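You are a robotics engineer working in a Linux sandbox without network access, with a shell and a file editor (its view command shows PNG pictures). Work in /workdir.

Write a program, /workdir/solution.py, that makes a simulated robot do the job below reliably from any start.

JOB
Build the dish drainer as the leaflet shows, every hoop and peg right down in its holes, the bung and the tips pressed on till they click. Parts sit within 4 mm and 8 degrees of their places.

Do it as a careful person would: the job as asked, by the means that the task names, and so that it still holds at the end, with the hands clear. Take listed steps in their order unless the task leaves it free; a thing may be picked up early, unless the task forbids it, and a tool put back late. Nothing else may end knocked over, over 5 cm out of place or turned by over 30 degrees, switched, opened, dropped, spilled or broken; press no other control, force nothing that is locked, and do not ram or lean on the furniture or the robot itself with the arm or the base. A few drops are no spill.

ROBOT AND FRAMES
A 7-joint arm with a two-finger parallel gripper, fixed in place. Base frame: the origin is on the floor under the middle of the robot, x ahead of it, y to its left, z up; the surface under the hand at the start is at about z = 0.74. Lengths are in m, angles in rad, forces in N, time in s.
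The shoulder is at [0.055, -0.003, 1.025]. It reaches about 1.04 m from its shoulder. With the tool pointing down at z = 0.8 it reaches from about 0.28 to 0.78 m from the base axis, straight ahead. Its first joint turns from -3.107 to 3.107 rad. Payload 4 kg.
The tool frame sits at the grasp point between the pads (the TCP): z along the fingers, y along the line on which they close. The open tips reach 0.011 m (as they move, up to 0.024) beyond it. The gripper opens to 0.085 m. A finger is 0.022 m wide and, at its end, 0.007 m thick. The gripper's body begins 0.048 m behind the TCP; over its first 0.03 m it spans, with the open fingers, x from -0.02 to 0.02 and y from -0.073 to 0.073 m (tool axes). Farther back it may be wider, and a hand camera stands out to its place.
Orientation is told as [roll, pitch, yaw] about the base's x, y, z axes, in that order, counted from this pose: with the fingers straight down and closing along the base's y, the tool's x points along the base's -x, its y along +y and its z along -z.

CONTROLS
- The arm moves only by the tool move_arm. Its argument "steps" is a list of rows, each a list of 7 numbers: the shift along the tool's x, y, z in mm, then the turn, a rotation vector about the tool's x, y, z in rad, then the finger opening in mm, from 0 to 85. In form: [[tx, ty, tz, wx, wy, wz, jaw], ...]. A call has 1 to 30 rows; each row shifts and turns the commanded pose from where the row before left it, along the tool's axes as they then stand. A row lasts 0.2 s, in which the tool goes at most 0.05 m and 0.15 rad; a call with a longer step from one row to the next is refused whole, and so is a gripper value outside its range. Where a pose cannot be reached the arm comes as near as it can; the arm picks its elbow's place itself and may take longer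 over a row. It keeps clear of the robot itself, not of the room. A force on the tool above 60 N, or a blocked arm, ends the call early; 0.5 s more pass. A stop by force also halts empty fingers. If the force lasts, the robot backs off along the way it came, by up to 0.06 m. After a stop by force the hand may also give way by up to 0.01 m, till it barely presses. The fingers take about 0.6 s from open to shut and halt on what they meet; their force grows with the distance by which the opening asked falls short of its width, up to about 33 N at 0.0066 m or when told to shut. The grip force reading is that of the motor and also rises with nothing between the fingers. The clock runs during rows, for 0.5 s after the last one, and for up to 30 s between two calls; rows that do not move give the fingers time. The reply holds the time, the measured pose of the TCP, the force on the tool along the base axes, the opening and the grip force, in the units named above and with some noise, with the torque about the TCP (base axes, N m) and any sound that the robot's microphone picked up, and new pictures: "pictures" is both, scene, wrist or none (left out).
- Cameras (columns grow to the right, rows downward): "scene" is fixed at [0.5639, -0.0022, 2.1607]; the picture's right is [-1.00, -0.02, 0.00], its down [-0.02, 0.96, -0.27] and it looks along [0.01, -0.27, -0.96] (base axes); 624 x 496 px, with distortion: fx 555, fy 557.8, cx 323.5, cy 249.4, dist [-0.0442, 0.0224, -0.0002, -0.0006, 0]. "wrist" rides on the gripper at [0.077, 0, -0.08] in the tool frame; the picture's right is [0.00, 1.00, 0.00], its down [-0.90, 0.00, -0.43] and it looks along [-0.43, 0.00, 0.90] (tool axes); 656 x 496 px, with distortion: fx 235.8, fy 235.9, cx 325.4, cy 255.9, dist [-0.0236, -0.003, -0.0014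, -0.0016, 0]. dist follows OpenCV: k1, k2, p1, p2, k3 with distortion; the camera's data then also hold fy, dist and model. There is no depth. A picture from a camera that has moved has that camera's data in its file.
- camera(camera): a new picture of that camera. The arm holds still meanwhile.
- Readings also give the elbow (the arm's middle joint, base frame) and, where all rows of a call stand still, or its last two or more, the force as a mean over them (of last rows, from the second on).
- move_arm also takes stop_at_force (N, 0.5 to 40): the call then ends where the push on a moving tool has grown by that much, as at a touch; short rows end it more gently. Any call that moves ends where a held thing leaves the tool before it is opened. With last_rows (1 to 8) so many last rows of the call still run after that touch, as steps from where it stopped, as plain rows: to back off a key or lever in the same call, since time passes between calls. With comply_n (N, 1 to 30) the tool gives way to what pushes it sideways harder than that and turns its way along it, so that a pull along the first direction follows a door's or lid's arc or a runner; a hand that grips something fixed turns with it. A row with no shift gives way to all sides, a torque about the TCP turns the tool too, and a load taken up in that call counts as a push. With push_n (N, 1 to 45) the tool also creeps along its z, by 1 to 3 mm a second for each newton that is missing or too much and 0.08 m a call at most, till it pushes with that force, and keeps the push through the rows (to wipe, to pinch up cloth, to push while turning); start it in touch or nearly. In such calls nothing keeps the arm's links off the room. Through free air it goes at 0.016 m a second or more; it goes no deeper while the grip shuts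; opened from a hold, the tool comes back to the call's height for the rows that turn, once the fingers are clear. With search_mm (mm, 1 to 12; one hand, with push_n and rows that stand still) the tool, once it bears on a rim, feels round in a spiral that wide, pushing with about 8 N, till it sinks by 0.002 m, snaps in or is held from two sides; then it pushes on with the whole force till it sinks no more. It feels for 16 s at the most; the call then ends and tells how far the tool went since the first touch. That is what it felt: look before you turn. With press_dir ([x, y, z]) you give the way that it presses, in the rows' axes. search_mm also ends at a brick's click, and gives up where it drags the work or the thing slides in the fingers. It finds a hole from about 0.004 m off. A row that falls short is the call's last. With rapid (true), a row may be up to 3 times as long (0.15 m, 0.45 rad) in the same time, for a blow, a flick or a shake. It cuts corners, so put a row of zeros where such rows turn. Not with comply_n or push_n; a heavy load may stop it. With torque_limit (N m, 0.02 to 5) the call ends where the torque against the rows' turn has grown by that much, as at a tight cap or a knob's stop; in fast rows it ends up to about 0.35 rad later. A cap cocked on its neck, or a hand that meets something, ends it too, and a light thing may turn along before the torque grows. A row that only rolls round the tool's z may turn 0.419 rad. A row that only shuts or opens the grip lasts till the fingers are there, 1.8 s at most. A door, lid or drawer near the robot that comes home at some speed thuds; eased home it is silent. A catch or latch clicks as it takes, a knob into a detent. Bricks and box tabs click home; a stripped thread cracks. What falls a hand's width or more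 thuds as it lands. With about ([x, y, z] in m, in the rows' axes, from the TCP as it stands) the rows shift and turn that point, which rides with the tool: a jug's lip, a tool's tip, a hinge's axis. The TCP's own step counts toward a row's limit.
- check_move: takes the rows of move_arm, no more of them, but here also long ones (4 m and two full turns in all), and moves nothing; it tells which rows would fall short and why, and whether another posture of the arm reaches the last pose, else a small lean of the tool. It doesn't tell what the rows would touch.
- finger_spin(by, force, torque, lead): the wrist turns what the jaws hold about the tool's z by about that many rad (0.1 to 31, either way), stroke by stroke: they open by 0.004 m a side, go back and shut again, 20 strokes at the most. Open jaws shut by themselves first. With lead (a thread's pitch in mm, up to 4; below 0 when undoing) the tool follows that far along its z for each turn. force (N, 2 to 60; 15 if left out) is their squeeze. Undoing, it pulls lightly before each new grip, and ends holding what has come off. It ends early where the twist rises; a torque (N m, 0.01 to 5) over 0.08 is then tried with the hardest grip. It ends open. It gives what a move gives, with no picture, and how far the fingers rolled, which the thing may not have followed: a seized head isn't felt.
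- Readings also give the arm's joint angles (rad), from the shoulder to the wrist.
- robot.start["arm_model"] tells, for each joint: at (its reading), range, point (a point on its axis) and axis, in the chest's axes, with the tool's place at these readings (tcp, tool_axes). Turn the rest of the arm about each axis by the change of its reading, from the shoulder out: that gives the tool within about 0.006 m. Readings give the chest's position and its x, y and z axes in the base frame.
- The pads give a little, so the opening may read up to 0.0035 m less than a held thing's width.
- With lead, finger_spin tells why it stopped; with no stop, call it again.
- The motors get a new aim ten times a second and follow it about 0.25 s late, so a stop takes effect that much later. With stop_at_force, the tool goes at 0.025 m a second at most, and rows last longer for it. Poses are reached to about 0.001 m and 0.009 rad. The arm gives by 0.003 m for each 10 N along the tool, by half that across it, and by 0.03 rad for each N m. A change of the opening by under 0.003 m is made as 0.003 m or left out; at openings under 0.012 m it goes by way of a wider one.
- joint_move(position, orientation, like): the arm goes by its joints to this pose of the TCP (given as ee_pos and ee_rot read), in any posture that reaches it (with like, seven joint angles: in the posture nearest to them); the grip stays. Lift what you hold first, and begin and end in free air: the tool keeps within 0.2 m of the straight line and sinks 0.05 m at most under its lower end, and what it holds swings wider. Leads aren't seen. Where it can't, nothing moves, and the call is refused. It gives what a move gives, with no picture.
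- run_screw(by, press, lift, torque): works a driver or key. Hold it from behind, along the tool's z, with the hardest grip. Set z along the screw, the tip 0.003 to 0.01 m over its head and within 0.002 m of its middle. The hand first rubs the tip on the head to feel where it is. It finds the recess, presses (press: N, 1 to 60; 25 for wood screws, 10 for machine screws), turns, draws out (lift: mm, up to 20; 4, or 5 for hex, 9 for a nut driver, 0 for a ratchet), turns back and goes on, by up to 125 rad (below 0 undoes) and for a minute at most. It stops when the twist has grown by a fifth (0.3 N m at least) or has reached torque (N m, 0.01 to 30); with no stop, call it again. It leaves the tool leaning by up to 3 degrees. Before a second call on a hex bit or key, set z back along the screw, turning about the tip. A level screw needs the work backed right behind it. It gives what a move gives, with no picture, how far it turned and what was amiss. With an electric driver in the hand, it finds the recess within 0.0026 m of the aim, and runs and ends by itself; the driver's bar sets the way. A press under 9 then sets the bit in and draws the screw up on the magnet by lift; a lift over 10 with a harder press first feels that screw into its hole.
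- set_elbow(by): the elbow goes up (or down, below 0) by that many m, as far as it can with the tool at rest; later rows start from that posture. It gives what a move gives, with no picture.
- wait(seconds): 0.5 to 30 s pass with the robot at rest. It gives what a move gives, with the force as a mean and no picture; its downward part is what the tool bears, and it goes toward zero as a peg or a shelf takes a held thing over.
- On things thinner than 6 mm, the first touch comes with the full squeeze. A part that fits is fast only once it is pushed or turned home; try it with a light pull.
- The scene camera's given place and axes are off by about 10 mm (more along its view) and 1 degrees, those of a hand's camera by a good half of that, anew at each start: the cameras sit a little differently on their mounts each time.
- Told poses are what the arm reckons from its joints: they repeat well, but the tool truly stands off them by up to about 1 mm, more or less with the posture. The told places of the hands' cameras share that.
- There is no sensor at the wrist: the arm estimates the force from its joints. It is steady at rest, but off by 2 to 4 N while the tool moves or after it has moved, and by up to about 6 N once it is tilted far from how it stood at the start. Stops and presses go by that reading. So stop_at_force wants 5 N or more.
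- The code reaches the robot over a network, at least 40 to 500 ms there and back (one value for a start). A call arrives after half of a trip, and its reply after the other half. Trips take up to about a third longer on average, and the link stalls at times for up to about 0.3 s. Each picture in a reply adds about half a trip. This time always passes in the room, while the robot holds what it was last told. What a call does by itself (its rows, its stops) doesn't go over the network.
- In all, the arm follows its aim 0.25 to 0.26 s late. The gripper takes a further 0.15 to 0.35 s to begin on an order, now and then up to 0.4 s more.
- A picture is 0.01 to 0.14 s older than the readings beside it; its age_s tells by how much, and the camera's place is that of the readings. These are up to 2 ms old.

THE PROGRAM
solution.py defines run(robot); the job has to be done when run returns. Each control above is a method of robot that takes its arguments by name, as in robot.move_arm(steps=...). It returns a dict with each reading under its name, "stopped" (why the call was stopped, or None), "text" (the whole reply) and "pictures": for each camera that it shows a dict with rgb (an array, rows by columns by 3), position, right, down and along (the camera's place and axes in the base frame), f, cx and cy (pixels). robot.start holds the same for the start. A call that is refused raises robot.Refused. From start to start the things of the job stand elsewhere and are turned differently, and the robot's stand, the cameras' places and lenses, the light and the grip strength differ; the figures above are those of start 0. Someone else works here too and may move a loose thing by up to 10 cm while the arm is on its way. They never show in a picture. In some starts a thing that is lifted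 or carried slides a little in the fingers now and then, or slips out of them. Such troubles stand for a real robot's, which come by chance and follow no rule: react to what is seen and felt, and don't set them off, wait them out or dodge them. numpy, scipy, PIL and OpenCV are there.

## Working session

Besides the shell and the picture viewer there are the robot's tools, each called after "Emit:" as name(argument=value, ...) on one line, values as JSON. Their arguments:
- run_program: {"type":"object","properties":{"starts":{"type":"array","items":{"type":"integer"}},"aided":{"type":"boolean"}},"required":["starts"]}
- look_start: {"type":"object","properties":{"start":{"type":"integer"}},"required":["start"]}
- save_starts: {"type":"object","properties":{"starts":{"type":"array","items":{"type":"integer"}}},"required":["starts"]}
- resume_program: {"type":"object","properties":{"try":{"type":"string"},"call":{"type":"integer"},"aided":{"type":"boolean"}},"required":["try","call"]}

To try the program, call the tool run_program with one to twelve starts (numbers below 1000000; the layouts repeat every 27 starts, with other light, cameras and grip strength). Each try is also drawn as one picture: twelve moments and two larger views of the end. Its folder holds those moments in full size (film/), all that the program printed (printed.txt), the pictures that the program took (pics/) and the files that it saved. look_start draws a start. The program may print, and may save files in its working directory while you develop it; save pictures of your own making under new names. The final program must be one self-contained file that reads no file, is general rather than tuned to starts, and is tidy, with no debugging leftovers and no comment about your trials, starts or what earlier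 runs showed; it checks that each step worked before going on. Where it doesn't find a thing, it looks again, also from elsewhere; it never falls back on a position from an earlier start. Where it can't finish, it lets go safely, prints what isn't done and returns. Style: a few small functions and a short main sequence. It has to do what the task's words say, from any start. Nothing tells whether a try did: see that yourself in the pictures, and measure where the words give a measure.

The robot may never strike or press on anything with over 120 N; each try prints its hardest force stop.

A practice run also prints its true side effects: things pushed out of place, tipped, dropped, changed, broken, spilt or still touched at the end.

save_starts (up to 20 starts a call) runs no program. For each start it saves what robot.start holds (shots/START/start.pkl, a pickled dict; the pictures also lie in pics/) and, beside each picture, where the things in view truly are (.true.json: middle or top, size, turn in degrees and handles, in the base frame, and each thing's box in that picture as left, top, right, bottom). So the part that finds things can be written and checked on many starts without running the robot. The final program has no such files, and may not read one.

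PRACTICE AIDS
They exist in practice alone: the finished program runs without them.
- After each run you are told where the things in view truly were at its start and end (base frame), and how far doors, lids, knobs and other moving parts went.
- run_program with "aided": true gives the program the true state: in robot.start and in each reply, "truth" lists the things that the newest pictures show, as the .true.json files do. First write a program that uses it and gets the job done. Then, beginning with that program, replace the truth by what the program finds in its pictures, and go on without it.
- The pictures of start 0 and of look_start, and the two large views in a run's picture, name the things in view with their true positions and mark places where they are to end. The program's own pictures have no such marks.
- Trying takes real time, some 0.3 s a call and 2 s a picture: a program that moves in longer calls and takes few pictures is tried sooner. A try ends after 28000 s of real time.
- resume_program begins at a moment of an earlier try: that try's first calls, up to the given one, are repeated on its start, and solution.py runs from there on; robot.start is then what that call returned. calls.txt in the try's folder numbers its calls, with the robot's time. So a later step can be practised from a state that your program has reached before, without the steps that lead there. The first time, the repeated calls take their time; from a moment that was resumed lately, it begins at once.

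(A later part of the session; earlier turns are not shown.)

```bash
cd /workdir && cat src/p5_hand.py src/dev_base.py src/dev_run.py src/build.py src/dev_cfg.txt; cat tmp/lib.py; cat tmp/t51.py; echo ------; cat tmp/t79.py; echo -----; cat tmp/odd.sh tmp/lg.sh tmp/ev.sh tmp/ed.py
```

```text
# ---------------------------------------------------------------- the arm

SHOULDER = np.array([55, -3, 1025])
UPPER_ARM, FOREARM, WRIST = 421, 314, 310
NEAREST, FARTHEST = 285, 716


def wrist_offset(tool):
    return tool[:3, 3] - WRIST * tool[:3, 2] - SHOULDER


def wrist_joints(tool, roll=2.6):
    """The last two joint angles with the elbow up, or None out of comfortable reach."""
    offset = wrist_offset(tool)
    distance, out = norm(offset), norm(offset[:2])
    if not NEAREST <= distance <= FARTHEST or out < 150:
        return None
    dip = np.arccos((distance ** 2 + FOREARM ** 2 - UPPER_ARM ** 2) / (2 * distance * FOREARM))
    slope = np.arctan2(offset[2], out) - dip
    forearm, under = np.array([(*offset[:2] / out * np.cos(angle), np.sin(angle))
                               for angle in (slope, slope - np.pi / 2)]) @ tool[:3, :3]
    bend, twist = np.arccos(np.clip(forearm[2], -1, 1)), np.arctan2(-forearm[1], forearm[0])
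    return (bend, twist) if 0.25 < bend < 1.95 and abs(twist) < roll and under[2] > -0.3 * np.sin(bend) else None


def within_reach(tool):
    """The pose, moved level towards or away from the shoulder as far as the arm needs."""
    offset = wrist_offset(tool)
    low, high = np.sqrt(np.maximum(np.array([NEAREST + 2, FARTHEST - 2]) ** 2 - offset[2] ** 2, 160 ** 2))
    out = norm(offset[:2])
    return shift(*offset[:2] * (np.clip(out, low, high) / out - 1)) @ tool


def heading_and_tilt(tool):
    """Splits an attitude into a turn about the upright and a tilt (a level rotation vector)."""
    axis = np.cross((0, 0, -1), tool[:3, 2])
    tilt = axis / max(norm(axis), 1e-9) * rad(lean(tool @ TOOL_DOWN))
    return rotvec(pose(rotvec=-tilt) @ tool @ TOOL_DOWN)[2], tilt


def glide(start, goal, step=30, long_way=False):
    """Poses in a straight line from start to goal, each within one row of the last."""
    (h0, t0), (h1, t1) = heading_and_tilt(start), heading_and_tilt(goal)
    spin = (h1 - h0 + np.pi) % (2 * np.pi) - np.pi
    spin -= long_way * np.sign(spin) * 2 * np.pi
    line = goal[:3, 3] - start[:3, 3]
    count = int(max(norm(line) / step, (abs(spin) + norm(t1 - t0)) / 0.13)) + 1
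    return [pose(start[:3, 3] + s * line, t0 + s * (t1 - t0)) @ pose(rotvec=(0, 0, h0 + s * spin)) @ TOOL_DOWN
            for s in np.arange(1, count + 1) / count]


class Hand:
    """The arm and gripper. `aim` follows the commanded pose, `pose` is the measured one."""

    def __init__(self, robot):
        self.robot, self.jaw, self.mount, self.white, self.clicked = robot, 85, np.eye(4), 180, False
        self.read(robot.start)
        self.aim, self.view = self.pose, View(robot.start['pictures']['wrist'], self.pose)

    def read(self, reply):
        self.reply, self.width = reply, reply['gripper_width'] * 1000
        self.clicked |= 'snap' in reply.get('heard', '')
        attitude = Rotation.from_euler('xyz', reply['ee_rot']).as_rotvec()
        self.pose = pose(np.multiply(reply['ee_pos'], 1000), attitude) @ TOOL_DOWN

    def call(self, control, **arguments):
        try:
            self.read(getattr(self.robot, control)(**arguments))
        except self.robot.Refused as refusal:
            raise Trouble(refusal) from None

    def follow(self, poses, jaws=None, **options):
        """Goes through the poses; returns why the arm stopped early, or None."""
        jaws = jaws or [self.jaw] * len(poses)
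        self.jaw = jaws[-1]
        for first in range(0, len(poses), 30):
            chain = [self.aim] + poses[first:first + 30]
            steps = [inv(a) @ b for a, b in zip(chain, chain[1:])]
            rows = [[*map(float, step[:3, 3]), *map(float, rotvec(step)), float(jaw)]
                    for step, jaw in zip(steps, jaws[first:])]
            self.call('move_arm', steps=rows, **options)
            self.track(chain[-1])
            if self.reply['stopped']:
                return self.reply['stopped']
        return None

    def track(self, asked):
        """Estimates the commanded pose, round which the arm hunts a little."""
        miss = inv(asked) @ self.pose
        gain = 1 if norm(miss[:3, 3]) > 1.3 else 0.2
        self.aim = asked @ pose(miss[:3, 3] * gain, rotvec(miss) * gain)

    def move(self, goal, step=30, **options):
        return self.follow(glide(self.aim, goal, step), **options)

    def press(self, force, inward=0):
        """Pushes down with that force, then eases off; returns the pose at full force.

        A slant `inward` makes up for the arm's outward give.
        """
        out = (self.pose[:3, 3] - SHOULDER) * (1, 1, 0)
        down = (-(inward * out / norm(out) + (0, 0, 1)) @ self.aim[:3, :3]).tolist()
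        self.follow([self.aim] * 10, push_n=force, press_dir=down)
        deepest = self.pose
        self.follow([self.aim] * 7, push_n=3, press_dir=down)
        return deepest

    def open_to(self, opening):
        self.jaw = min(opening, 85)
        self.follow([self.aim])

    def look(self):
        self.call('wait', seconds=0.5)
        picture = self.robot.camera(camera='wrist')['pictures']['wrist']
        self.view = View(picture, self.pose, self.width, self.mount, self.white)
        return self.view

    def unwind(self):
        """Rolls the last joint to the middle of its range."""
        roll = self.reply['joint angles'][6]
        self.follow([self.aim @ pose(rotvec=(0, 0, angle)) for angle in between(0, roll, 0.13)])

    def raise_elbow(self):
        if abs(self.reply['joint angles'][2]) > 0.6:
            self.call('set_elbow', by=0.15)
            self.track(self.aim)

import pickle, time
np.set_printoptions(precision=1, suppress=True, linewidth=200)
LOG = open('log.txt', 'w')
STATE = {'n': 0, 'calls': 0, 'bench': None}
def log(*a):
    print(f"[{STATE['calls']}]", *a, file=LOG, flush=True)
def desc(T, tray=None):
    if T is None: return 'None'
    tray = STATE['bench'].tray if tray is None else tray
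    L = inv(tray) @ T if tray is not None else T
    return f"{np.round(L[:3,3],1)} lean {lean(L):.1f} dir {np.degrees(np.arctan2(L[1,2],L[0,2])):.0f} spin {np.degrees(np.arctan2(-L[0,1],L[1,1])):.1f}"
class Spy:
    def __init__(s, r): s.r = r; s.start = r.start; s.Refused = r.Refused
    def __getattr__(s, name):
        f = getattr(s.r, name)
        def call(**kw):
            out = f(**kw); STATE['calls'] += 1; STATE['last'] = out
            if name == 'camera': STATE['truth'] = out.get('truth')
            if name not in ('camera', 'wait') or 'heard' in out:
                known = ('time_s','ee_pos','ee_rot','ft_force','wrist_torque','gripper_width','grip_force','joint angles','elbow','chest ','joints allow','mean force')
                lines = [l for l in out['text'].split('\n') if not l.startswith(known)]
                b = STATE['bench']; p = np.multiply(out['ee_pos'], 1000)
                if b is not None and b.tray is not None: p = apply(inv(b.tray), p)
                log('  ', name, len(kw.get('steps', [])), {k: v for k, v in kw.items() if k not in ('steps', 'press_dir')} or '', 't', out['time_s'], p, 'F', out['ft_force'], 'w', round(out['gripper_width']*1000, 1), 'j', np.round(out['joint angles'], 1), lines or '')
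            return out
        return call
_look = Hand.look
def look(self):
    v = _look(self); STATE['n'] += 1; v.n = STATE['n']; b = STATE['bench']
    d = dict(v.__dict__); d['rgb'] = np.round(v.rgb * self.white).astype(np.uint8); d['white'] = self.white; d['mountc'] = self.mount
    d['tray'] = b.tray; d['parts'] = [(p.kind.name, p.pose, p.done) for p in b.parts]; d['truth'] = STATE['last'].get('truth')
    d['rgb'] = cv2.imencode('.png', d['rgb'])[1]
    pickle.dump(d, open(f"v{v.n:03d}.pkl", 'wb')); log('   look', v.n)
    return v
Hand.look = look
_identify = identify
def identify(kind, point, views, tray, solids):
    t = time.time(); out = _identify(kind, point, views, tray, solids)
    log('identify', kind.name, apply(inv(tray), point), [v.n for v in views], '->', desc(out[0]), round(out[1], 2), f'{time.time()-t:.1f}s'); return out
_init = Bench.__init__
def init(self, robot):
    STATE['bench'] = self; _init(self, Spy(robot))
Bench.__init__ = init
def dump(name='state'):
    b = STATE['bench']
    pickle.dump(dict(tray=b.tray, slide=b.slide, mount=b.hand.mount, white=b.hand.white, parts=[(p.pose, p.done) for p in b.parts], calls=STATE['calls']), open(name + '.pkl', 'wb'))

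_fit = fit
DEPTH = [0]
def fit(kind, prior, pivot, spread, views, solids, reaches=(6, 4, 2.5, 2), carried=False):
    out = _fit(kind, prior, pivot, spread, views, solids, reaches, carried)
    if not DEPTH[0] and spread[4] != 1.5:
        d = inv(pivot) @ out[0] @ inv(prior) @ pivot
        log('fit', kind.name, 'carried' if carried else desc(out[0]), [v.n for v in views], 'moved', d[:3, 3], np.degrees(rotvec(d)), 'support', round(out[1], 2))
        pickle.dump(dict(kind=kind.name, prior=prior, pivot=pivot, spread=spread, carried=bool(carried), out=out, views=[v.n for v in views]), open(f"f{views[-1].n:03d}_{kind.name.replace(' ', '')}{'_c%d%d' % (spread[0], spread[4]) if carried else ''}.pkl", 'wb'))
    return out
_identify2 = identify
def identify(*a):
    DEPTH[0] += 1
    try: return _identify2(*a)
    finally: DEPTH[0] -= 1
_plan = plan
def plan(bench, part):
    t = time.time(); out = _plan(bench, part)
    if out is None: log('PLAN none', f'{time.time()-t:.1f}s'); return None
    g = out[0]
    a, b = out[1].rate(g), out[2].rate(g)
    log('PLAN', part.kind.name, ('seat' if out[3] else 'stage') + f"{lean(a[1] @ g.tool @ TOOL_DOWN):.0f}/{lean(b[1] @ g.tool @ TOOL_DOWN):.0f}", 'w', g.width, 'opening', a[2], 'spot', np.array(g.spot), 'pick', desc(a[1] @ g.tool @ TOOL_DOWN), '| put', desc(b[1] @ g.tool @ TOOL_DOWN), f'{time.time()-t:.1f}s')
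    return out
def logtruth(name=None):
    b = STATE['bench']; tr = b.hand.view.__dict__.get('truth')
    for t in STATE.get('truth') or []:
        if name is None or name in t['name']: log('   truth', t['name'], apply(inv(b.tray), np.multiply(t['centre'], 1000)), 'yaw', t.get('yaw'), 'tilt', t.get('tilt'), t.get('foot_top_z'))
import traceback, glob
RESUME = None
STOP = 99
exec(open('/workdir/src/dev_cfg.txt').read())
_assemble = assemble
def assemble(b, p):
    i = b.parts.index(p)
    if p.done: return
    if i >= STOP: raise Trouble('dev stop')
    dump(f's{i:02d}'); log('=== PART', i, p.kind.name)
    try: _assemble(b, p)
    except Exception as e:
        log('TROUBLE', e, traceback.format_exc()); b.hand.look(); dump(); raise
    logtruth(p.kind.name.split()[-1]); dump()
_find_tray, _survey = Bench.find_tray, Bench.survey
def find_tray(b):
    if not STATE.get('resumed'):
        _find_tray(b); log('tray', desc(b.tray, np.eye(4)), 'mount', b.hand.mount[:3,3], np.degrees(rotvec(b.hand.mount)), b.hand.white); return
    st = pickle.load(open(glob.glob(f'/workdir/runs/{RESUME[0]:03d}_start{RESUME[2]}')[0] + f'/s{RESUME[1]:02d}.pkl', 'rb'))
    b.tray, b.hand.mount, b.hand.white, b.hand.jaw = st['tray'], st['mount'], st['white'], round(b.hand.width)
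    b.slide = st.get('slide', b.slide)
    b.hand.view.mount(st['mount'])
    STATE['calls'] = st['calls'] + 1
    for p, (T, d) in zip(b.parts, st['parts']): p.pose, p.done = T, d
    STATE['skip'] = True
def survey(b):
    if not STATE.pop('skip', False): log('SURVEY'); _survey(b)
Bench.find_tray, Bench.survey = find_tray, survey
_run = run
def run(robot):
    if RESUME and robot.start['time_s'] > 0:
        STATE['resumed'] = True
        robot.start['pictures'] = robot.camera(camera='wrist')['pictures']
    try: _run(robot)
    except Exception as e:
        log('CRASH', traceback.format_exc()); print('CRASH', repr(e))
import sys,glob,re
code=''.join(open(f).read() for f in sorted(glob.glob('/workdir/src/p[0-9]*.py')))
if __name__=='__main__':
    extra=''.join(open('/workdir/src/'+f).read() for f in sys.argv[1:])
    if not extra: code=re.sub(r'(?m)^ +log\(.*\n','',code)
    open('/workdir/solution.py','w').write(code.rstrip('\n')+'\n'+('\n\n'+extra if extra else ''))
RESUME=None
import sys,pickle,time,glob
sys.path.insert(0,'/workdir/src')
import build
exec(build.code)
np.set_printoptions(precision=2,suppress=True,linewidth=160)
def oldview(run,f,mount=np.eye(4),white=180):
    d=pickle.load(open(f'/workdir/runs/{run}/{f}.pkl','rb'))
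    T=shift(*d['p']*1000);T[:3,:3]=d['R']
    return View(d['pic'],T,d['last']['gripper_width']*1000,mount,white)
def overlay(view,kind,T,solids=[],size=300,pad=12):
    pts,nr=outline(view,kind,T,solids); px=view.project(apply(T,kind.points))
    lo,hi=px.min(0)-pad,px.max(0)+pad; c=(lo+hi)/2; s=size/(hi-lo).max()
    M=np.array([[s,0,size/2-s*c[0]],[0,s,size/2-s*c[1]]])
    im=cv2.warpAffine(view.rgb,M,(size,size),flags=cv2.INTER_CUBIC)
    im=(255*np.clip(im*0.75,0,1)**0.75).astype(np.uint8)[...,::-1].copy()
    for q in view.project(apply(T,pts)): cv2.circle(im,tuple(np.round(M@np.r_[q,1]).astype(int).tolist()),1,(0,0,255),-1)
    return im
def sheet(ims,cols,name='/workdir/tmp/a.png'):
    ims=list(ims)
    while len(ims)%cols: ims.append(ims[0]*0)
    cv2.imwrite(name,np.vstack([np.hstack(ims[i:i+cols]) for i in range(0,len(ims),cols)]))
def label(im,t):
    cv2.putText(im,t,(3,14),0,0.45,(0,255,255),1); return im
def desc(T,tray=np.eye(4)):
    L=inv(tray)@T; return f"{np.round(L[:3,3],1)} lean {lean(L):.1f} dir {np.degrees(np.arctan2(L[1,2],L[0,2])):.0f} spin {np.degrees(np.arctan2(-L[0,1],L[1,1])):.1f}"

def rundir(run):
    r,_,st=str(run).partition('.')
    return glob.glob(f'/workdir/runs/{int(r):03d}_start{st or "*"}')[0]
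def load(run,n):
    d=pickle.load(open(f'{rundir(run)}/v{n:03d}.pkl','rb'))
    v=View.__new__(View); v.__dict__.update(d); v.raw=cv2.imdecode(d['rgb'],1); v.rgb=(v.raw/d['white']).astype(np.float32)
    if int(float(run))<=13:
        v.told=v.told.copy(); v.told[:3,3]=apply(v.tool,CAMERA_PLACE); v.mount(v.mountc)
    return v
def state(run): return pickle.load(open(f'{rundir(run)}/state.pkl','rb'))
def bench_of(v):
    b=Bench.__new__(Bench); b.slide=np.eye(4); b.tray=v.tray; b.parts=leaflet_steps()
    for p,(n,T,d) in zip(b.parts,v.parts): p.pose,p.done=T,d
    return b
def truth(v):
    out=[]
    for t in (v.truth or []):
        out.append((t['name'],apply(inv(v.tray),np.multiply(t['centre'],1000)),t.get('yaw'),t.get('tilt'),t['size']))
    return out

def seat_of(b,p): return b.seat_of(p)
from t50 import *
def chain(b,p):
    out=[]
    for _ in range(4):
        try: g,here,goal,seats=plan(b,p)
        except Trouble as e: return out+['FAIL']
        T1=goal.rate(g)[1]; out.append(f'{here.rate(g)[0]:.1f}')
        if seats: return out
        p.set_downs.append(goal.likes[0]); p.pose=shift(z=-DROP)@T1
    return out+['LONG']
def job(a):
    i,seed=a; r=np.random.default_rng(seed); t=time.time()
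    tray=LAY[int(r.integers(27))][0]; b=fresh(tray,i); p=b.parts[i]; k=p.kind
    if i==0: b.parts[1].pose=tray@shift(250,50,-24)
    for q in b.parts[14:i]: q.pose=seat_of(b,q)
    if k is CUP: p.pose=tray@shift(250,50,-24)
    room=b.room(p)
    lo,hi={BUNG:((0,-190),(230,-105)),TIP:((80,-235),(480,-90)),CUP:((200,-60),(330,120))}[k]
    while True:
        xy=r.uniform(lo,hi); rest=k.rests[int(r.choice({BUNG:[1],TIP:[0,0,1,3],CUP:[0]}[k]))]
        c=apply(tray,(*xy,0)); p.pose=shift(c[0],c[1],ground(tray,c))@turn(z=r.uniform(0,360))@rest
        if box_gap(k.boxes,(inv(p.pose)@room.points).T)>(8 if k is CUP else 1) and ground(tray,c)<760 and room.gap(shift(z=1)@p.pose,k.boxes)>-(0 if lean(p.pose)<5 else 1): break
    d=desc(p.pose@shift(*k.middle),tray)
    return chain(b,p),d,tray[:2,3].round(),time.time()-t
if __name__=='__main__':
    i,n=int(sys.argv[1]),int(sys.argv[2]); s0=int(sys.argv[3]) if len(sys.argv)>3 else 0
    R=Pool(2).map(job,[(i,s) for s in range(s0,s0+n)],1)
    import collections; print(collections.Counter(len(r[0]) if r[0][-1] not in('FAIL','LONG') else 'F' for r in R),'max time',max(r[3] for r in R))
    for s,r in enumerate(R):
        if r[0][-1] in('FAIL','LONG'): print(s+s0,*r[:3])
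------
from t51 import *
import t51
def chain3(b,p):
    out=[]
    for _ in range(4):
        s=Station(b.room(p),p.kind,p.pose)
        if any(s.rate(g)[0]>-99 for g in p.kind.grips): return out+['ok']
        t=time.time()
        try: a,e,m=plan_push(b,p)
        except Trouble: return out+[f'FAIL {time.time()-t:.0f}s']
        out.append(f"push {apply(inv(b.tray),m[:3,3])[:2]-apply(inv(b.tray),p.pose[:3,3])[:2]} tool {desc(a@TOOL_DOWN,b.tray)} {time.time()-t:.0f}s"); p.pose=m
    return out+['LONG']
t51.chain=chain3
if __name__=='__main__':
    i,n=int(sys.argv[1]),int(sys.argv[2])
    for s,r in enumerate(Pool(2).imap(job,[(i,s) for s in range(n)],1)):
        if r[0]!=['ok']: print(s,r[1],r[2],*r[0],flush=True)
-----
#!/bin/bash
# only the unusual parts of runs
r=$1; shift
for d in /workdir/runs/$(printf %03d $r)_start*; do s=${d##*start}; echo "-- $r.$s $(tail -1 $d/printed.txt)"; bash /workdir/tmp/ev.sh $r.$s | grep -E 'MISHAP|TROUBLE|CRASH|SURVEY|SEARCH|!!|thud|<.*<|P\[.*P\[|=[^=]* 0\.[0-4][0-9]' | cut -c1-${W:-420}; done
#!/bin/bash
# lg.sh RUN [FROM_PART] [TO_PART] : short log
r=${1%%.*}; s='*'; [[ $1 == *.* ]] && s=${1##*.}
f=$(ls -d /workdir/runs/$(printf %03d $r)_start$s)/log.txt
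sed -n "/PART ${2:-0} /,/PART ${3:-99} /p" $f | grep -v '   look ' | grep -vE '(move_arm [0-9]+|set_elbow 0 .*)  ?t .*\] $' | sed -e "s/the force on the tool changed by as much as was asked; the commanded pose now lies on the row's line, as far along as the tool got/FORCE/" -e "s/ j \[[^]]*\]//" -e "s/'stop_at_force'/saf/" | cut -c1-${W:-260}
#!/bin/bash
# events of a run
bash /workdir/tmp/lg.sh $1 ${2:-0} ${3:-99} | awk '/=== PART/{printf "\n%s %s %s:", $4,$5,$6; next} /PLAN/{printf " <%s>", ($4=="hoop")?$5:$4; next} /pusher touch/{next} / touch /{sub(/.*touch /,""); sub(/ lean.*/,""); printf " t%s",$0; next} / searched /{sub(/.*searched /,""); sub(/ lean.*/,""); printf " SEARCH%s",$0; next} / pressed /{sub(/.*pressed /,""); sub(/ lean.*/,""); printf " p%s",$0; next} / pushed /{sub(/.*pushed /,""); sub(/ lean.*/,""); printf " P%s",$0; next} / placed /{sub(/.*placed /,""); n=$NF; sub(/ dir.*/,""); printf " =%s %.2f",$0,n; next} /heard/{match($0,/heard: [^]]*/); printf " (%s)", substr($0,RSTART+7,RLENGTH-8)} /TROUBLE|MISHAP|CRASH|SURVEY/{printf " %s",$0} /stopped/&&!/FORCE/&&!/search_mm/{match($0,/stopped.*/); printf " !!%s", substr($0,RSTART,60)}' | sed -e 's/  */ /g' -e 's/\[ /[/g' -e 's/ \]/]/g'; echo
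def sub(f,a,b):
    s=open('/workdir/src/'+f).read(); assert s.count(a)==1,(f,s.count(a),a); open('/workdir/src/'+f,'w').write(s.replace(a,b))
```

```bash
cd /workdir && cat src/p3_camera.py src/p4_fit.py
```

```text
# ---------------------------------------------------------------- pictures

class View:
    """A picture with its camera; `mount` corrects the camera's told pose and `white` its colours."""

    def __init__(self, picture, tool=None, opening=85, mount=np.eye(4), white=180):
        self.rgb = (picture['rgb'] / white).astype(np.float32)
        self.told = shift(*np.multiply(picture['position'], 1000) if tool is None else apply(tool, CAMERA_PLACE))
        self.told[:3, :3] = np.transpose([picture['right'], picture['down'], picture['along']])
        self.focal = np.array([picture['f'], picture.get('fy', picture['f'])])
        self.centre = np.array([picture['cx'], picture['cy']])
        self.dist = np.array(picture.get('dist', np.zeros(5)), float)
        self.tool, self.opening = tool, opening
        self.mount(mount)

    def mount(self, correction):
        self.pose = self.told @ correction
        self.inverse = inv(self.pose)

    def seen_from(self, tool):
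        """The same camera with the hand at another pose."""
        other = copy.copy(self)
        other.told, other.tool = tool @ inv(self.tool) @ self.pose, tool
        other.mount(np.eye(4))
        return other

    def project(self, points):
        local = apply(self.inverse, points)
        depth = np.maximum(local[..., 2], 1)
        x, y = np.clip(local[..., 0] / depth, -2, 2), np.clip(local[..., 1] / depth, -2, 2)
        k1, k2, p1, p2, k3 = self.dist
        r = x * x + y * y
        bulge = 1 + np.polyval([k3, k2, k1, 0], np.minimum(r, 3.5))
        bent = (x * bulge + 2 * p1 * x * y + p2 * (r + 2 * x * x), y * bulge + p1 * (r + 2 * y * y) + 2 * p2 * x * y)
        return np.stack(bent, -1) * self.focal + self.centre

    def on_level(self, pixels, height):
        """Where the rays through the pixels meet a level plane."""
        unit = ((np.asarray(pixels, float) - self.centre) / self.focal).reshape(-1, 1, 2)
        flat = cv2.undistortPoints(unit, np.eye(3), self.dist).reshape(-1, 2)
        rays = np.c_[flat, np.ones(len(flat))] @ self.pose[:3, :3].T
        return self.pose[:3, 3] + rays * (height - self.pose[2, 3]) / np.minimum(rays[:, 2:], -1e-3)


def sample(image, pixels):
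    pixels = np.asarray(pixels, np.float32)
    return cv2.remap(image, pixels[..., 0], pixels[..., 1], cv2.INTER_LINEAR)


def hole_points(tray):
    return apply(tray, HOLES * (1, 1, 0))


def match_holes(view):
    """The numbers and the pixels of the holes that are known by their pattern; none if too few are."""
    grey = cv2.GaussianBlur(view.rgb.mean(2), (0, 0), 0.7)
    ground = cv2.morphologyEx(grey, cv2.MORPH_CLOSE, np.ones((13, 13), np.uint8))
    _, _, stats, centres = cv2.connectedComponentsWithStats((grey < 0.82 * ground).astype(np.uint8))
    small = (stats[:, 4] >= 3) & (stats[:, 2:4].max(1) < 22) & (stats[:, 4] > 0.45 * stats[:, 2] * stats[:, 3])
    numbers, pixels = np.zeros(0, int), np.zeros((0, 2))
    if not small.any():
        return numbers, pixels
    spots, model = view.on_level(centres[small], TRAY_HEIGHT)[:, :2] @ (1, 1j), HOLES[:, :2] @ (1, 1j)
    for a, b in ((3, 8), (9, 14), (4, 13), (7, 18), (10, 17), (1, 16)):
        scales = (spots - spots[:, None]) / (model[b] - model[a])
        for i, j in np.argwhere(np.abs(np.abs(scales) - 1) < 0.15):
            misses = np.abs(spots[i] + (model[:, None] - model[a]) * scales[i, j] - spots)
            hits = np.flatnonzero(misses.min(1) < 4)
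            if len(hits) > max(len(numbers), 13):
                numbers, pixels = hits, centres[small][misses[hits].argmin(1)]
    return numbers, pixels


def spot_tray(view):
    """The tray's rough pose, or None."""
    numbers, pixels = match_holes(view)
    if not len(numbers):
        return None
    spots, model = view.on_level(pixels, TRAY_HEIGHT)[:, :2] @ (1, 1j), HOLES[numbers, :2] @ (1, 1j)
    spin = np.angle(np.vdot(model - model.mean(), spots - spots.mean()))
    origin = spots.mean() - model.mean() * np.exp(1j * spin)
    return pose((origin.real, origin.imag, TRAY_HEIGHT), (0, 0, spin))


def hole_centre(view, guess, diameter):
    """The middle of an empty hole near `guess`, or None where it is not in plain view."""
    grid = np.stack([*np.meshgrid(*[np.linspace(-1.2, 1.2, 61)] * 2), np.zeros((61, 61))], -1)
    radius, basis = norm(grid, axis=-1), grid + (0, 0, 1)
    for limit in (1.0, 0.85, 0.7, 0.7):
        patch = sample(view.rgb, view.project(guess + grid * diameter)).mean(2) + 0.01
        ring = (radius > limit) & (radius < limit + 0.2)
        shade = patch / np.maximum(basis @ np.linalg.lstsq(basis[ring], patch[ring], rcond=None)[0], 0.01)
        weight = np.clip((0.96 - shade) / 0.1, 0, 1) * (radius < limit)
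        if weight.sum() < 150:
            return None
        guess = guess + diameter * np.tensordot(weight, grid, 2) / weight.sum()
    size = 2 * np.sqrt(weight.sum() / np.pi) * 0.04
    return guess if shade[ring].std() < 0.04 and 0.85 < size < 1.15 else None


def seen_holes(view, tray):
    """The numbers and the measured places of the holes in view."""
    found = [(i, hole_centre(view, point, HOLES[i, 2])) for i, point in enumerate(hole_points(tray))]
    found = [(i, point) for i, point in found if point is not None]
    return [i for i, _ in found], np.array([point for _, point in found]).reshape(-1, 3)


def adjust(views, tray):
    """The camera's mount and the tray's pose that fit the holes seen from several sides, or None."""
    def unpack(x):
        """The unknowns: the mount, the tray and, for each view, how far the arm stood off its reading."""
        mount = pose(x[:3], x[3:6] / 200)
        for view, error in zip(views, x[10:].reshape(-1, 3)):
            view.mount(mount @ shift(*error))
        return mount, tray @ pose(x[6:9], (0, 0, x[9] / 200))

    def errors(x):
        holes = hole_points(unpack(x)[1])
        misses = [view.project(holes[numbers]) - pixels for view, numbers, pixels in sightings]
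        return np.r_[np.concatenate(misses).ravel(), x[:10] / 40, x[8] / 2, x[10:] / 2]

    x, sightings = np.zeros(10 + 3 * len(views)), [(view, *match_holes(view)) for view in views]
    for _ in range(4):
        x = least_squares(errors, x, loss='soft_l1', f_scale=0.5).x
        found = [(view, *seen_holes(view, unpack(x)[1])) for view in views]
        sightings = [(view, numbers, view.project(points)) for view, numbers, points in found]
    counts = np.bincount([number for _, numbers, _ in sightings for number in numbers], minlength=len(HOLES))
    return unpack(x) if (counts >= 2).sum() >= 17 and np.median(np.abs(errors(x))) < 0.6 else None

# ---------------------------------------------------------------- finding parts in pictures

def hidden(view, points, solids):
    """Which points lie outside the picture or behind the hand or a solid; a solid is (frame, boxes)."""
    pixels = view.project(points)
    unseen = ((pixels < 4) | (pixels > np.array(view.rgb.shape[1::-1]) - 5)).any(1)
    for frame, boxes in solids + [(view.tool, hand_boxes(view.opening)[:11])]:
        eye, ends = apply(inv(frame), view.pose[:3, 3]), apply(inv(frame), points)
        rays = ends - eye + 1e-9
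        low, high = (boxes[:, 0, None] - eye) / rays, (boxes[:, 1, None] - eye) / rays
        enter, leave = np.minimum(low, high).max(-1), np.maximum(low, high).min(-1)
        unseen |= ((enter < leave) & (leave > 0) & (enter < 1 - 2 / norm(rays, axis=1))).any(0)
    return unseen


def outline(view, kind, placed, solids):
    """Visible points on a part's outline (in its own frame) and their outward normals in the picture."""
    points, normals, hulls = [], [], []
    for piece in kind.pieces:
        pixels = view.project(apply(placed, piece))
        ring = cv2.convexHull(pixels.astype(np.float32), returnPoints=False)[:, 0]
        ring = np.r_[ring, ring[0]]
        sides = np.diff(pixels[ring], axis=0)
        lengths = norm(sides, axis=1) + 1e-9
        run, outward = np.r_[0, np.cumsum(lengths)], sides[:, ::-1] * (1, -1) / lengths[:, None]
        marks = np.arange(0.01, run[-1], max(2, run[-1] / 120))
        points.append(np.transpose([np.interp(marks, run, axis) for axis in piece[ring].T]))
        normals.append(outward[np.searchsorted(run, marks) - 1])
        hulls.append((outward, (outward * pixels[ring[:-1]]).sum(1)))
    points, normals = np.vstack(points), np.vstack(normals)
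    beyond = view.project(apply(placed, points)) + normals
    covered = np.any([(beyond @ outward.T < offsets).all(1) for outward, offsets in hulls], axis=0)
    keep = ~covered & ~hidden(view, apply(placed, points), solids)
    return points[keep], normals[keep]


def nearest_edges(view, pixels, normals, kind, reach):
    """For each pixel, how far out along its normal the part's edge lies, and how clear it is (0 to 1)."""
    steps = np.arange(-reach - 2.5, reach + 2.51, 0.5)
    colours = sample(view.rgb, pixels[:, None] + steps[:, None] * normals[:, None])
    change = (colours[:, 3:-6] - colours[:, 6:-3]) / (colours.mean((1, 2))[:, None, None] + 0.1)
    if kind.contrast:
        painted = kind.paint(*colours.transpose(2, 0, 1))
        contrast = np.maximum(change @ kind.contrast, 0) * np.clip(2 * (painted[:, :-9] - painted[:, 9:]), 0, 1)
    else:
        contrast = norm(change, axis=-1) / 1.7
    steps = steps[:-9] + 2.25
    peak = (contrast * np.exp(-0.5 * (steps / reach) ** 2))[:, 1:-1].argmax(1) + 1
    before, top, after = (contrast[np.arange(len(peak)), peak + k] for k in (-1, 0, 1))
    nudge = np.clip(0.5 * (after - before) / np.maximum(2 * top - before - after, 1e-6), -1, 1)
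    return steps[peak] + nudge * 0.5, np.clip(top / 0.08 - 0.3, 0, 1)


def fit(kind, prior, pivot, spread, views, solids, reaches=(6, 4, 2.5, 2), carrier=None):
    """Fits a part's outline to the edges in the views. Returns its pose and the share of the outline found.

    The part may leave `prior` by about `spread` (three mm, three degrees) along the axes of `pivot`.
    For a carried part, `carrier(view)` is the frame of these poses. A seventh unknown is how blur swells the outline.
    """
    def placed(x, view=None):
        own = pivot @ pose(x[:3], rad(x[3:6])) @ inv(pivot) @ prior
        return carrier(view) @ own if carrier and view else own

    x, spread, support = np.zeros(7), np.array([*spread, 0.4]), 0
    for reach in reaches:
        normal, pull, found, total = np.diag(1 / spread ** 2), -x / spread ** 2, 0, 0
        for view in views:
            points, normals = outline(view, kind, placed(x, view), solids)
            if len(points) < 6:
                continue
            pixels = view.project(apply(placed(x, view), points))
            offsets, clear = nearest_edges(view, pixels + x[6] * normals, normals, kind, reach)
            moved = [view.project(apply(placed(x + 0.1 * axis, view), points)) for axis in np.eye(6, 7)]
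            slopes = np.vstack([((np.array(moved) - pixels) * normals).sum(-1) / 0.1, np.ones(len(points))])
            weights = clear / (1 + (3 * offsets / reach) ** 2) * min(1, 25 / len(points)) / 0.4 ** 2
            normal, pull = normal + slopes * weights @ slopes.T, pull + slopes * weights @ offsets
            found, total = found + (clear * np.exp(-0.5 * (offsets / 0.8) ** 2)).sum(), total + len(points)
        x, support = x + np.linalg.solve(normal, pull), found / max(total, 25)
    return placed(x), support


def ground(tray, points):
    """The height of the table, the board or the tray under the points."""
    flat = apply(inv(tray), points)[..., None, :2]
    over = ((flat > FIXTURES[:3, 0, :2]) & (flat < FIXTURES[:3, 1, :2])).all(-1)
    return tray[2, 3] + np.where(over, FIXTURES[:3, 1, 2], TABLE).max(-1)


def fit_resting(kind, prior, views, solids, reaches=(6, 4, 2.5, 2), freedom=8):
    """Fits a part that rests on something: it may shift and spin, and rock a little."""
    pivot = pose(apply(prior, kind.middle), (0, 0, np.arctan2(-prior[0, 1], prior[1, 1])))
    rock = lean(prior) / 20 if lying(prior) else 1
    return fit(kind, prior, pivot, (freedom, freedom, 1.5, 1, rock, 2 * freedom), views, solids, reaches)


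def mouth_seen(placed, views):
    """1 if a tip's dark hole shows where this pose has it, -1 if it does not, 0 if no view faces it."""
    rings = apply(placed, [lathe((radius, 0), (radius, 0)) for radius in (2, 7)])
    votes = []
    for view in views:
        ray = placed[:3, 3] - view.pose[:3, 3]
        if ray @ placed[:3, 2] > 0.5 * norm(ray):
            hole, rim = np.median(sample(view.rgb, view.project(rings))[..., 1], axis=1)
            votes.append(np.clip((0.85 - hole / (rim + 0.01)) / 0.12, -1, 1))
    return np.mean(votes or [0])


def identify(kind, point, views, tray, solids):
    """How a part lies near `point`: the best of all its resting poses, and the share of its outline found."""
    def merit(guess):
        lowest = apply(guess[0], kind.points)[:, 2].min()
        return guess[1] - abs(lowest - floor) / 25 + (0.2 * mouth_seen(guess[0], views) if kind is TIP else 0)

    floor, guesses, reach = ground(tray, point), [], max(12, kind.middle[2] / 2)
    for rest in kind.rests:
        for spin in kind.headings(rest, 30):
            guess = shift(*point[:2], floor) @ turn(z=spin) @ rest
            guesses.append(fit_resting(kind, guess, views, solids, np.geomspace(reach, 3, int(reach / 3)), 15))
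    guesses.sort(key=merit, reverse=True)
    return max((fit_resting(kind, guess, views, solids, (3, 2, 2, 2)) for guess, _ in guesses[:5]), key=merit)


def likely_places(kind, views, tray, solids):
    """Where the views agree on a patch of the part's colour and size, the likeliest first."""
    grid = apply(tray, np.stack(np.meshgrid(np.arange(-500, 580, 4), np.arange(-248, 260, 4), 0), -1)[:, :, 0])
    grid[..., 2] = ground(tray, grid) + kind.middle[2]
    painted = np.array([kind.paint(*sample(view.rgb, view.project(grid)).transpose(2, 0, 1)) for view in views])
    likely = (painted > 0.3).sum(0) >= min(2, len(views))
    shown = np.array([~hidden(view, grid[likely], solids) for view in views])
    score = np.zeros(likely.shape, np.float32)
    score[likely] = (painted[:, likely] * shown).sum(0) / (shown.sum(0) + 0.3)
    radius = np.ptp(kind.points, axis=0).min() / 2 / 4
    score = cv2.GaussianBlur(score ** 2, (0, 0), 0.7 * radius)
    peaks = np.argwhere((score > 0.12) & (score == cv2.dilate(score, np.ones((int(3 * radius),) * 2))))
    return [grid[tuple(peak)] for peak in sorted(peaks, key=lambda peak: -score[tuple(peak)])]


def stray_paint(view, kind, known):
    """A picture that is 1 where it looks like the kind, -1 where not, and 0 on the known convex things."""
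    marks = kind.paint(*cv2.GaussianBlur(view.rgb, (0, 0), 0.8).transpose(2, 0, 1))
    marks = 2 * cv2.GaussianBlur(marks.astype(np.float32), (0, 0), 1) - 1
    for points in known + [apply(view.tool, corners(box[None])) for box in hand_boxes(view.opening)[:10]]:
        hull = cv2.convexHull(view.project(points).astype(np.int32))
        cv2.polylines(cv2.fillConvexPoly(marks, hull, 0), [hull], True, 0, 5)
    return marks


def stray_poses(kind, views, frame, known):
    """The likeliest poses, at any attitude, of a part near the origin of `frame`: random guesses, improved by steps."""
    def merits(turns, places):
        points = (turns @ bones.T).transpose(0, 2, 1) + places[:, None]
        return ndimage.map_coordinates(blurred, (points - grid[0, 0, 0]).T / 3, order=1).mean(0)

    grid = 3 * np.moveaxis(np.indices((120, 110, 55)), 0, -1) - (180, 165, 33)
    cells = apply(frame, grid).reshape(120, -1, 3)
    field = np.mean([sample(stray_paint(view, kind, known), view.project(cells)) for view in views], 0)
    field = field.clip(1e-4, 1).reshape(grid.shape[:3]).astype(float)
    bones = (kind.points[::11] if kind.contrast else kind.points.reshape(-1, 20, 3).mean(1)[::2]) - kind.middle
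    rng, count = np.random.default_rng(0), 60000
    turns = Rotation.from_quat(rng.normal(size=(count, 4))).as_matrix()
    places = rng.choice(grid.reshape(-1, 3), count, p=field.ravel() ** 2 / (field ** 2).sum())
    places = places - np.einsum('nij,nj->ni', turns, rng.choice(bones, count))
    for blur, count in ((3, 2000), (2, 600), (1, 200), (0.6, 60)):
        blurred = ndimage.gaussian_filter(field, blur)
        best = np.argsort(-merits(turns, places))[:count]
        turns, places = turns[best], places[best]
        for _ in range(60):
            turned = Rotation.from_rotvec(rng.normal(0, blur / 30, (count, 3))).as_matrix() @ turns
            moved = places + rng.normal(0, 1.2 * blur, (count, 3))
            better = merits(turned, moved) > merits(turns, places)
            turns[better], places[better] = turned[better], moved[better]
    poses = []
    for i in np.argsort(-merits(turns, places)):
        placed = frame @ pose(places[i], rotvec(turns[i])) @ shift(*-kind.middle)
        if all(norm((placed - other)[:3, 3]) > 10 or placed[:3, 2] @ other[:3, 2] < 0.97 for other in poses):
            poses.append(placed)
    return poses[:6]


def fit_free(kind, prior, views, tray, solids):
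    """Fits a part that may rest at any attitude; a lying one is kept from sinking into the ground."""
    placed, support = fit(kind, prior, shift(*apply(prior, kind.middle)), [4] * 6, views, solids, (6, 4, 3, 2, 2))
    points = apply(placed, kind.points)
    sunk = ground(tray, points) - points[:, 2]
    possible = points[:, 2].min() > tray[2, 3] + TABLE - 6
    return shift(z=sunk[sunk < 3].max(initial=0) * lying(placed)) @ placed, support * possible
```

```bash
cd /workdir/tmp && cat t50.py; bash lg.sh 41.544 14 | grep -vE '^\[[0-9]+\]    move_arm' | cut -c1-240 | tail -60
```

```text
from t49 import *
from multiprocessing import Pool
def fresh(tray,upto):
    b=Bench.__new__(Bench); b.slide=np.eye(4); b.tray=tray; b.parts=leaflet_steps(); b.place_racked()
    for p,xy in zip(b.parts[14:],[(218,-129),(268,-137),(318,-129),(385,-140)]): p.pose=tray@shift(*xy,-24)
    for p in b.parts[:upto]: p.pose=seat_of(b,p)
    return b
P=SLANTS+STEEP
VAR={'now':lambda:grips((0,0,76),54,P,DEEP)+grips((0,0,76),76,P,DEEP,spin=90),
 'high':lambda:[g for z,sp in((76,DEEP),(83,[(0,8)])) for g in grips((0,0,z),54,P,sp)+grips((0,0,z),76,P,sp,spin=90)],
 'off':lambda:[g for z,sp,o in((76,DEEP,0),(82,[(0,9)],0),(82,[(0,9)],1),(82,[(0,9)],-1)) for g in grips((20*o,0,z),54,P,sp)+grips((0,12*o,z),76,P,sp,spin=90)]}
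def job(a):
    var,seed,moved=a; r=np.random.default_rng(seed)
    CUP.grips=[g for g in VAR[var]() if box_gap(hand_boxes(g.width + 3), apply(inv(g.tool), CUP.points)) > 0.9]
    tray=LAY[int(r.integers(27))][0]; b=fresh(tray,1); p=b.parts[1]; p.pose=tray@shift(250,50,-24); room=b.room(p)
    while True:
        xy=r.uniform((225,-10),(285,120))
        if moved: a_=r.uniform(0,7); xy=xy+r.uniform(30,100)*np.array([np.cos(a_),np.sin(a_)])
        p.pose=tray@shift(*xy,-24)@turn(z=r.uniform(0,180))
        if xy[1]<120 and box_gap(CUP.boxes,(inv(p.pose)@room.points).T)>10 and xy[0]>200 and room.gap(shift(z=3)@p.pose,CUP.boxes)>2: break
    try: g,h,goal,seats=plan(b,p); return 'seat' if seats else 'stage'
    except Trouble: return f'FAIL {tray[:2,3].round()} {desc(p.pose,tray)}'
if __name__=='__main__':
  for var in VAR:
    for moved in (0,1):
        t=time.time(); R=Pool(2).map(job,[(var,s,moved) for s in range(150)])
        F=[r for r in R if r[0]=='F']; print(var,moved,len(F),R.count('stage'),f'{time.time()-t:.0f}s')
        if var=='off': print(*F[:12],sep='\n')
[381] === PART 14 tip
[386]    set_elbow 0 {'by': 0.15} t 836.0 [ 446.4 -112.7   10.9] F [-1.6, -0.3, -4.0] w 85.2 ['out of reach, approached as far as the arm can: row 1']
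[392] identify tip [452.  -52.  -23.6] [81, 82, 83] -> [455.  -58.3 -15.5] lean 139.8 dir 119 spin 120.2 0.77 4.0s
[392] PLAN tip stage5/45 w 18 opening 32 spot [ 6.  0. 19.] pick [448.5 -47.3  -3.2] lean 4.8 dir 127 spin 120.2 | put [ 370.  -175.8    4.5] lean 45.0 dir -30 spin 150.0 137.6s
[396] fit tip [454.9 -58.6 -15.5] lean 140.1 dir 120 spin 120.5 [84] moved [-0.2  0.4 -0. ] [0.2 0.2 0.4] support 0.82
[403] MISHAP stopped in row 10: the held thing left the tool; the commanded pose is now the measured one
[413] SURVEY
[425] identify tip [ 136.  -136.   -13.6] [88, 89, 90, 91] -> [ 135.  -135.3  -23.3] lean 0.9 dir 101 spin 145.1 0.95 1.0s
[425] identify tip [ 316.  -128.   -13.6] [88, 89, 90, 91] -> [ 318.4 -129.8  -23.4] lean 0.6 dir -143 spin 137.5 0.95 1.0s
[425] identify tip [ 268.  -136.   -13.6] [88, 89, 90, 91] -> [ 268.  -137.9  -23.1] lean 0.4 dir -13 spin 145.0 0.97 1.0s
[430]    set_elbow 0 {'by': 0.15} t 981.0 [-306.  -205.4  152.1] F [-0.9, -1.5, -2.9] w 85.2 ['out of reach, approached as far as the arm can: row 1']
[439] identify tip [ 136.  -136.   -13.6] [88, 89, 90, 91, 92, 93, 94, 95] -> [ 135.  -135.3  -23.4] lean 0.9 dir 82 spin 146.4 0.95 3.8s
[439] identify tip [ 268.  -136.   -13.6] [88, 89, 90, 91, 92, 93, 94, 95] -> [ 268.2 -137.9  -23.4] lean 0.6 dir -126 spin 136.4 0.96 3.7s
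[439] identify tip [ 320.  -132.   -13.6] [88, 89, 90, 91, 92, 93, 94, 95] -> [ 318.4 -129.6  -23.4] lean 1.0 dir -139 spin 129.6 0.92 1.9s
[450] identify tip [ 136.  -132.   -13.6] [96, 97, 98] -> [ 135.6 -134.6  -23.2] lean 2.4 dir -148 spin 135.0 0.86 1.9s
[450] PLAN none 3.5s
[450] MISHAP there is no way to grip it
[461] identify tip [ 136.  -136.   -13.6] [99, 100, 101] -> [ 135.6 -134.9  -23.1] lean 2.5 dir -167 spin 126.3 0.85 1.0s
[461] PLAN none 2.2s
[461] MISHAP there is no way to grip it
[472] identify tip [ 136.  -136.   -13.6] [102, 103, 104] -> [ 135.6 -134.7  -23.1] lean 2.2 dir -140 spin 136.5 0.88 1.1s
[472] PLAN none 2.0s
[472] MISHAP there is no way to grip it
[483] identify tip [ 136.  -136.   -13.6] [105, 106, 107] -> [ 135.4 -134.5  -23.4] lean 2.3 dir -126 spin 136.8 0.88 0.9s
[483] PLAN none 2.0s
[483] MISHAP there is no way to grip it
[494] identify tip [ 136.  -132.   -13.6] [108, 109, 110] -> [ 135.4 -134.7  -22.9] lean 1.7 dir -156 spin 138.0 0.89 1.0s
[494] PLAN none 2.1s
[494] MISHAP there is no way to grip it
[494] TROUBLE there is no way to grip it Traceback (most recent call last):
  File "solution.py", line 1544, in assemble
    try: _assemble(b, p)
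         ~~~~~~~~~^^^^^^
  File "solution.py", line 1420, in assemble
    if (part.kind.snap or not at_seat(bench, part)) and not carry_on(bench, part):
                                                            ~~~~~~~~^^^^^^^^^^^^^
  File "solution.py", line 1339, in carry_on
    nudge(bench, part)
    ~~~~~^^^^^^^^^^^^^
  File "solution.py", line 1325, in nudge
    first, last, moved = plan_push(bench, part)
                         ~~~~~~~~~^^^^^^^^^^^^^
  File "solution.py", line 1130, in plan_push
    raise Trouble('there is no way to grip it')
<run_path>.Trouble: there is no way to grip it
```

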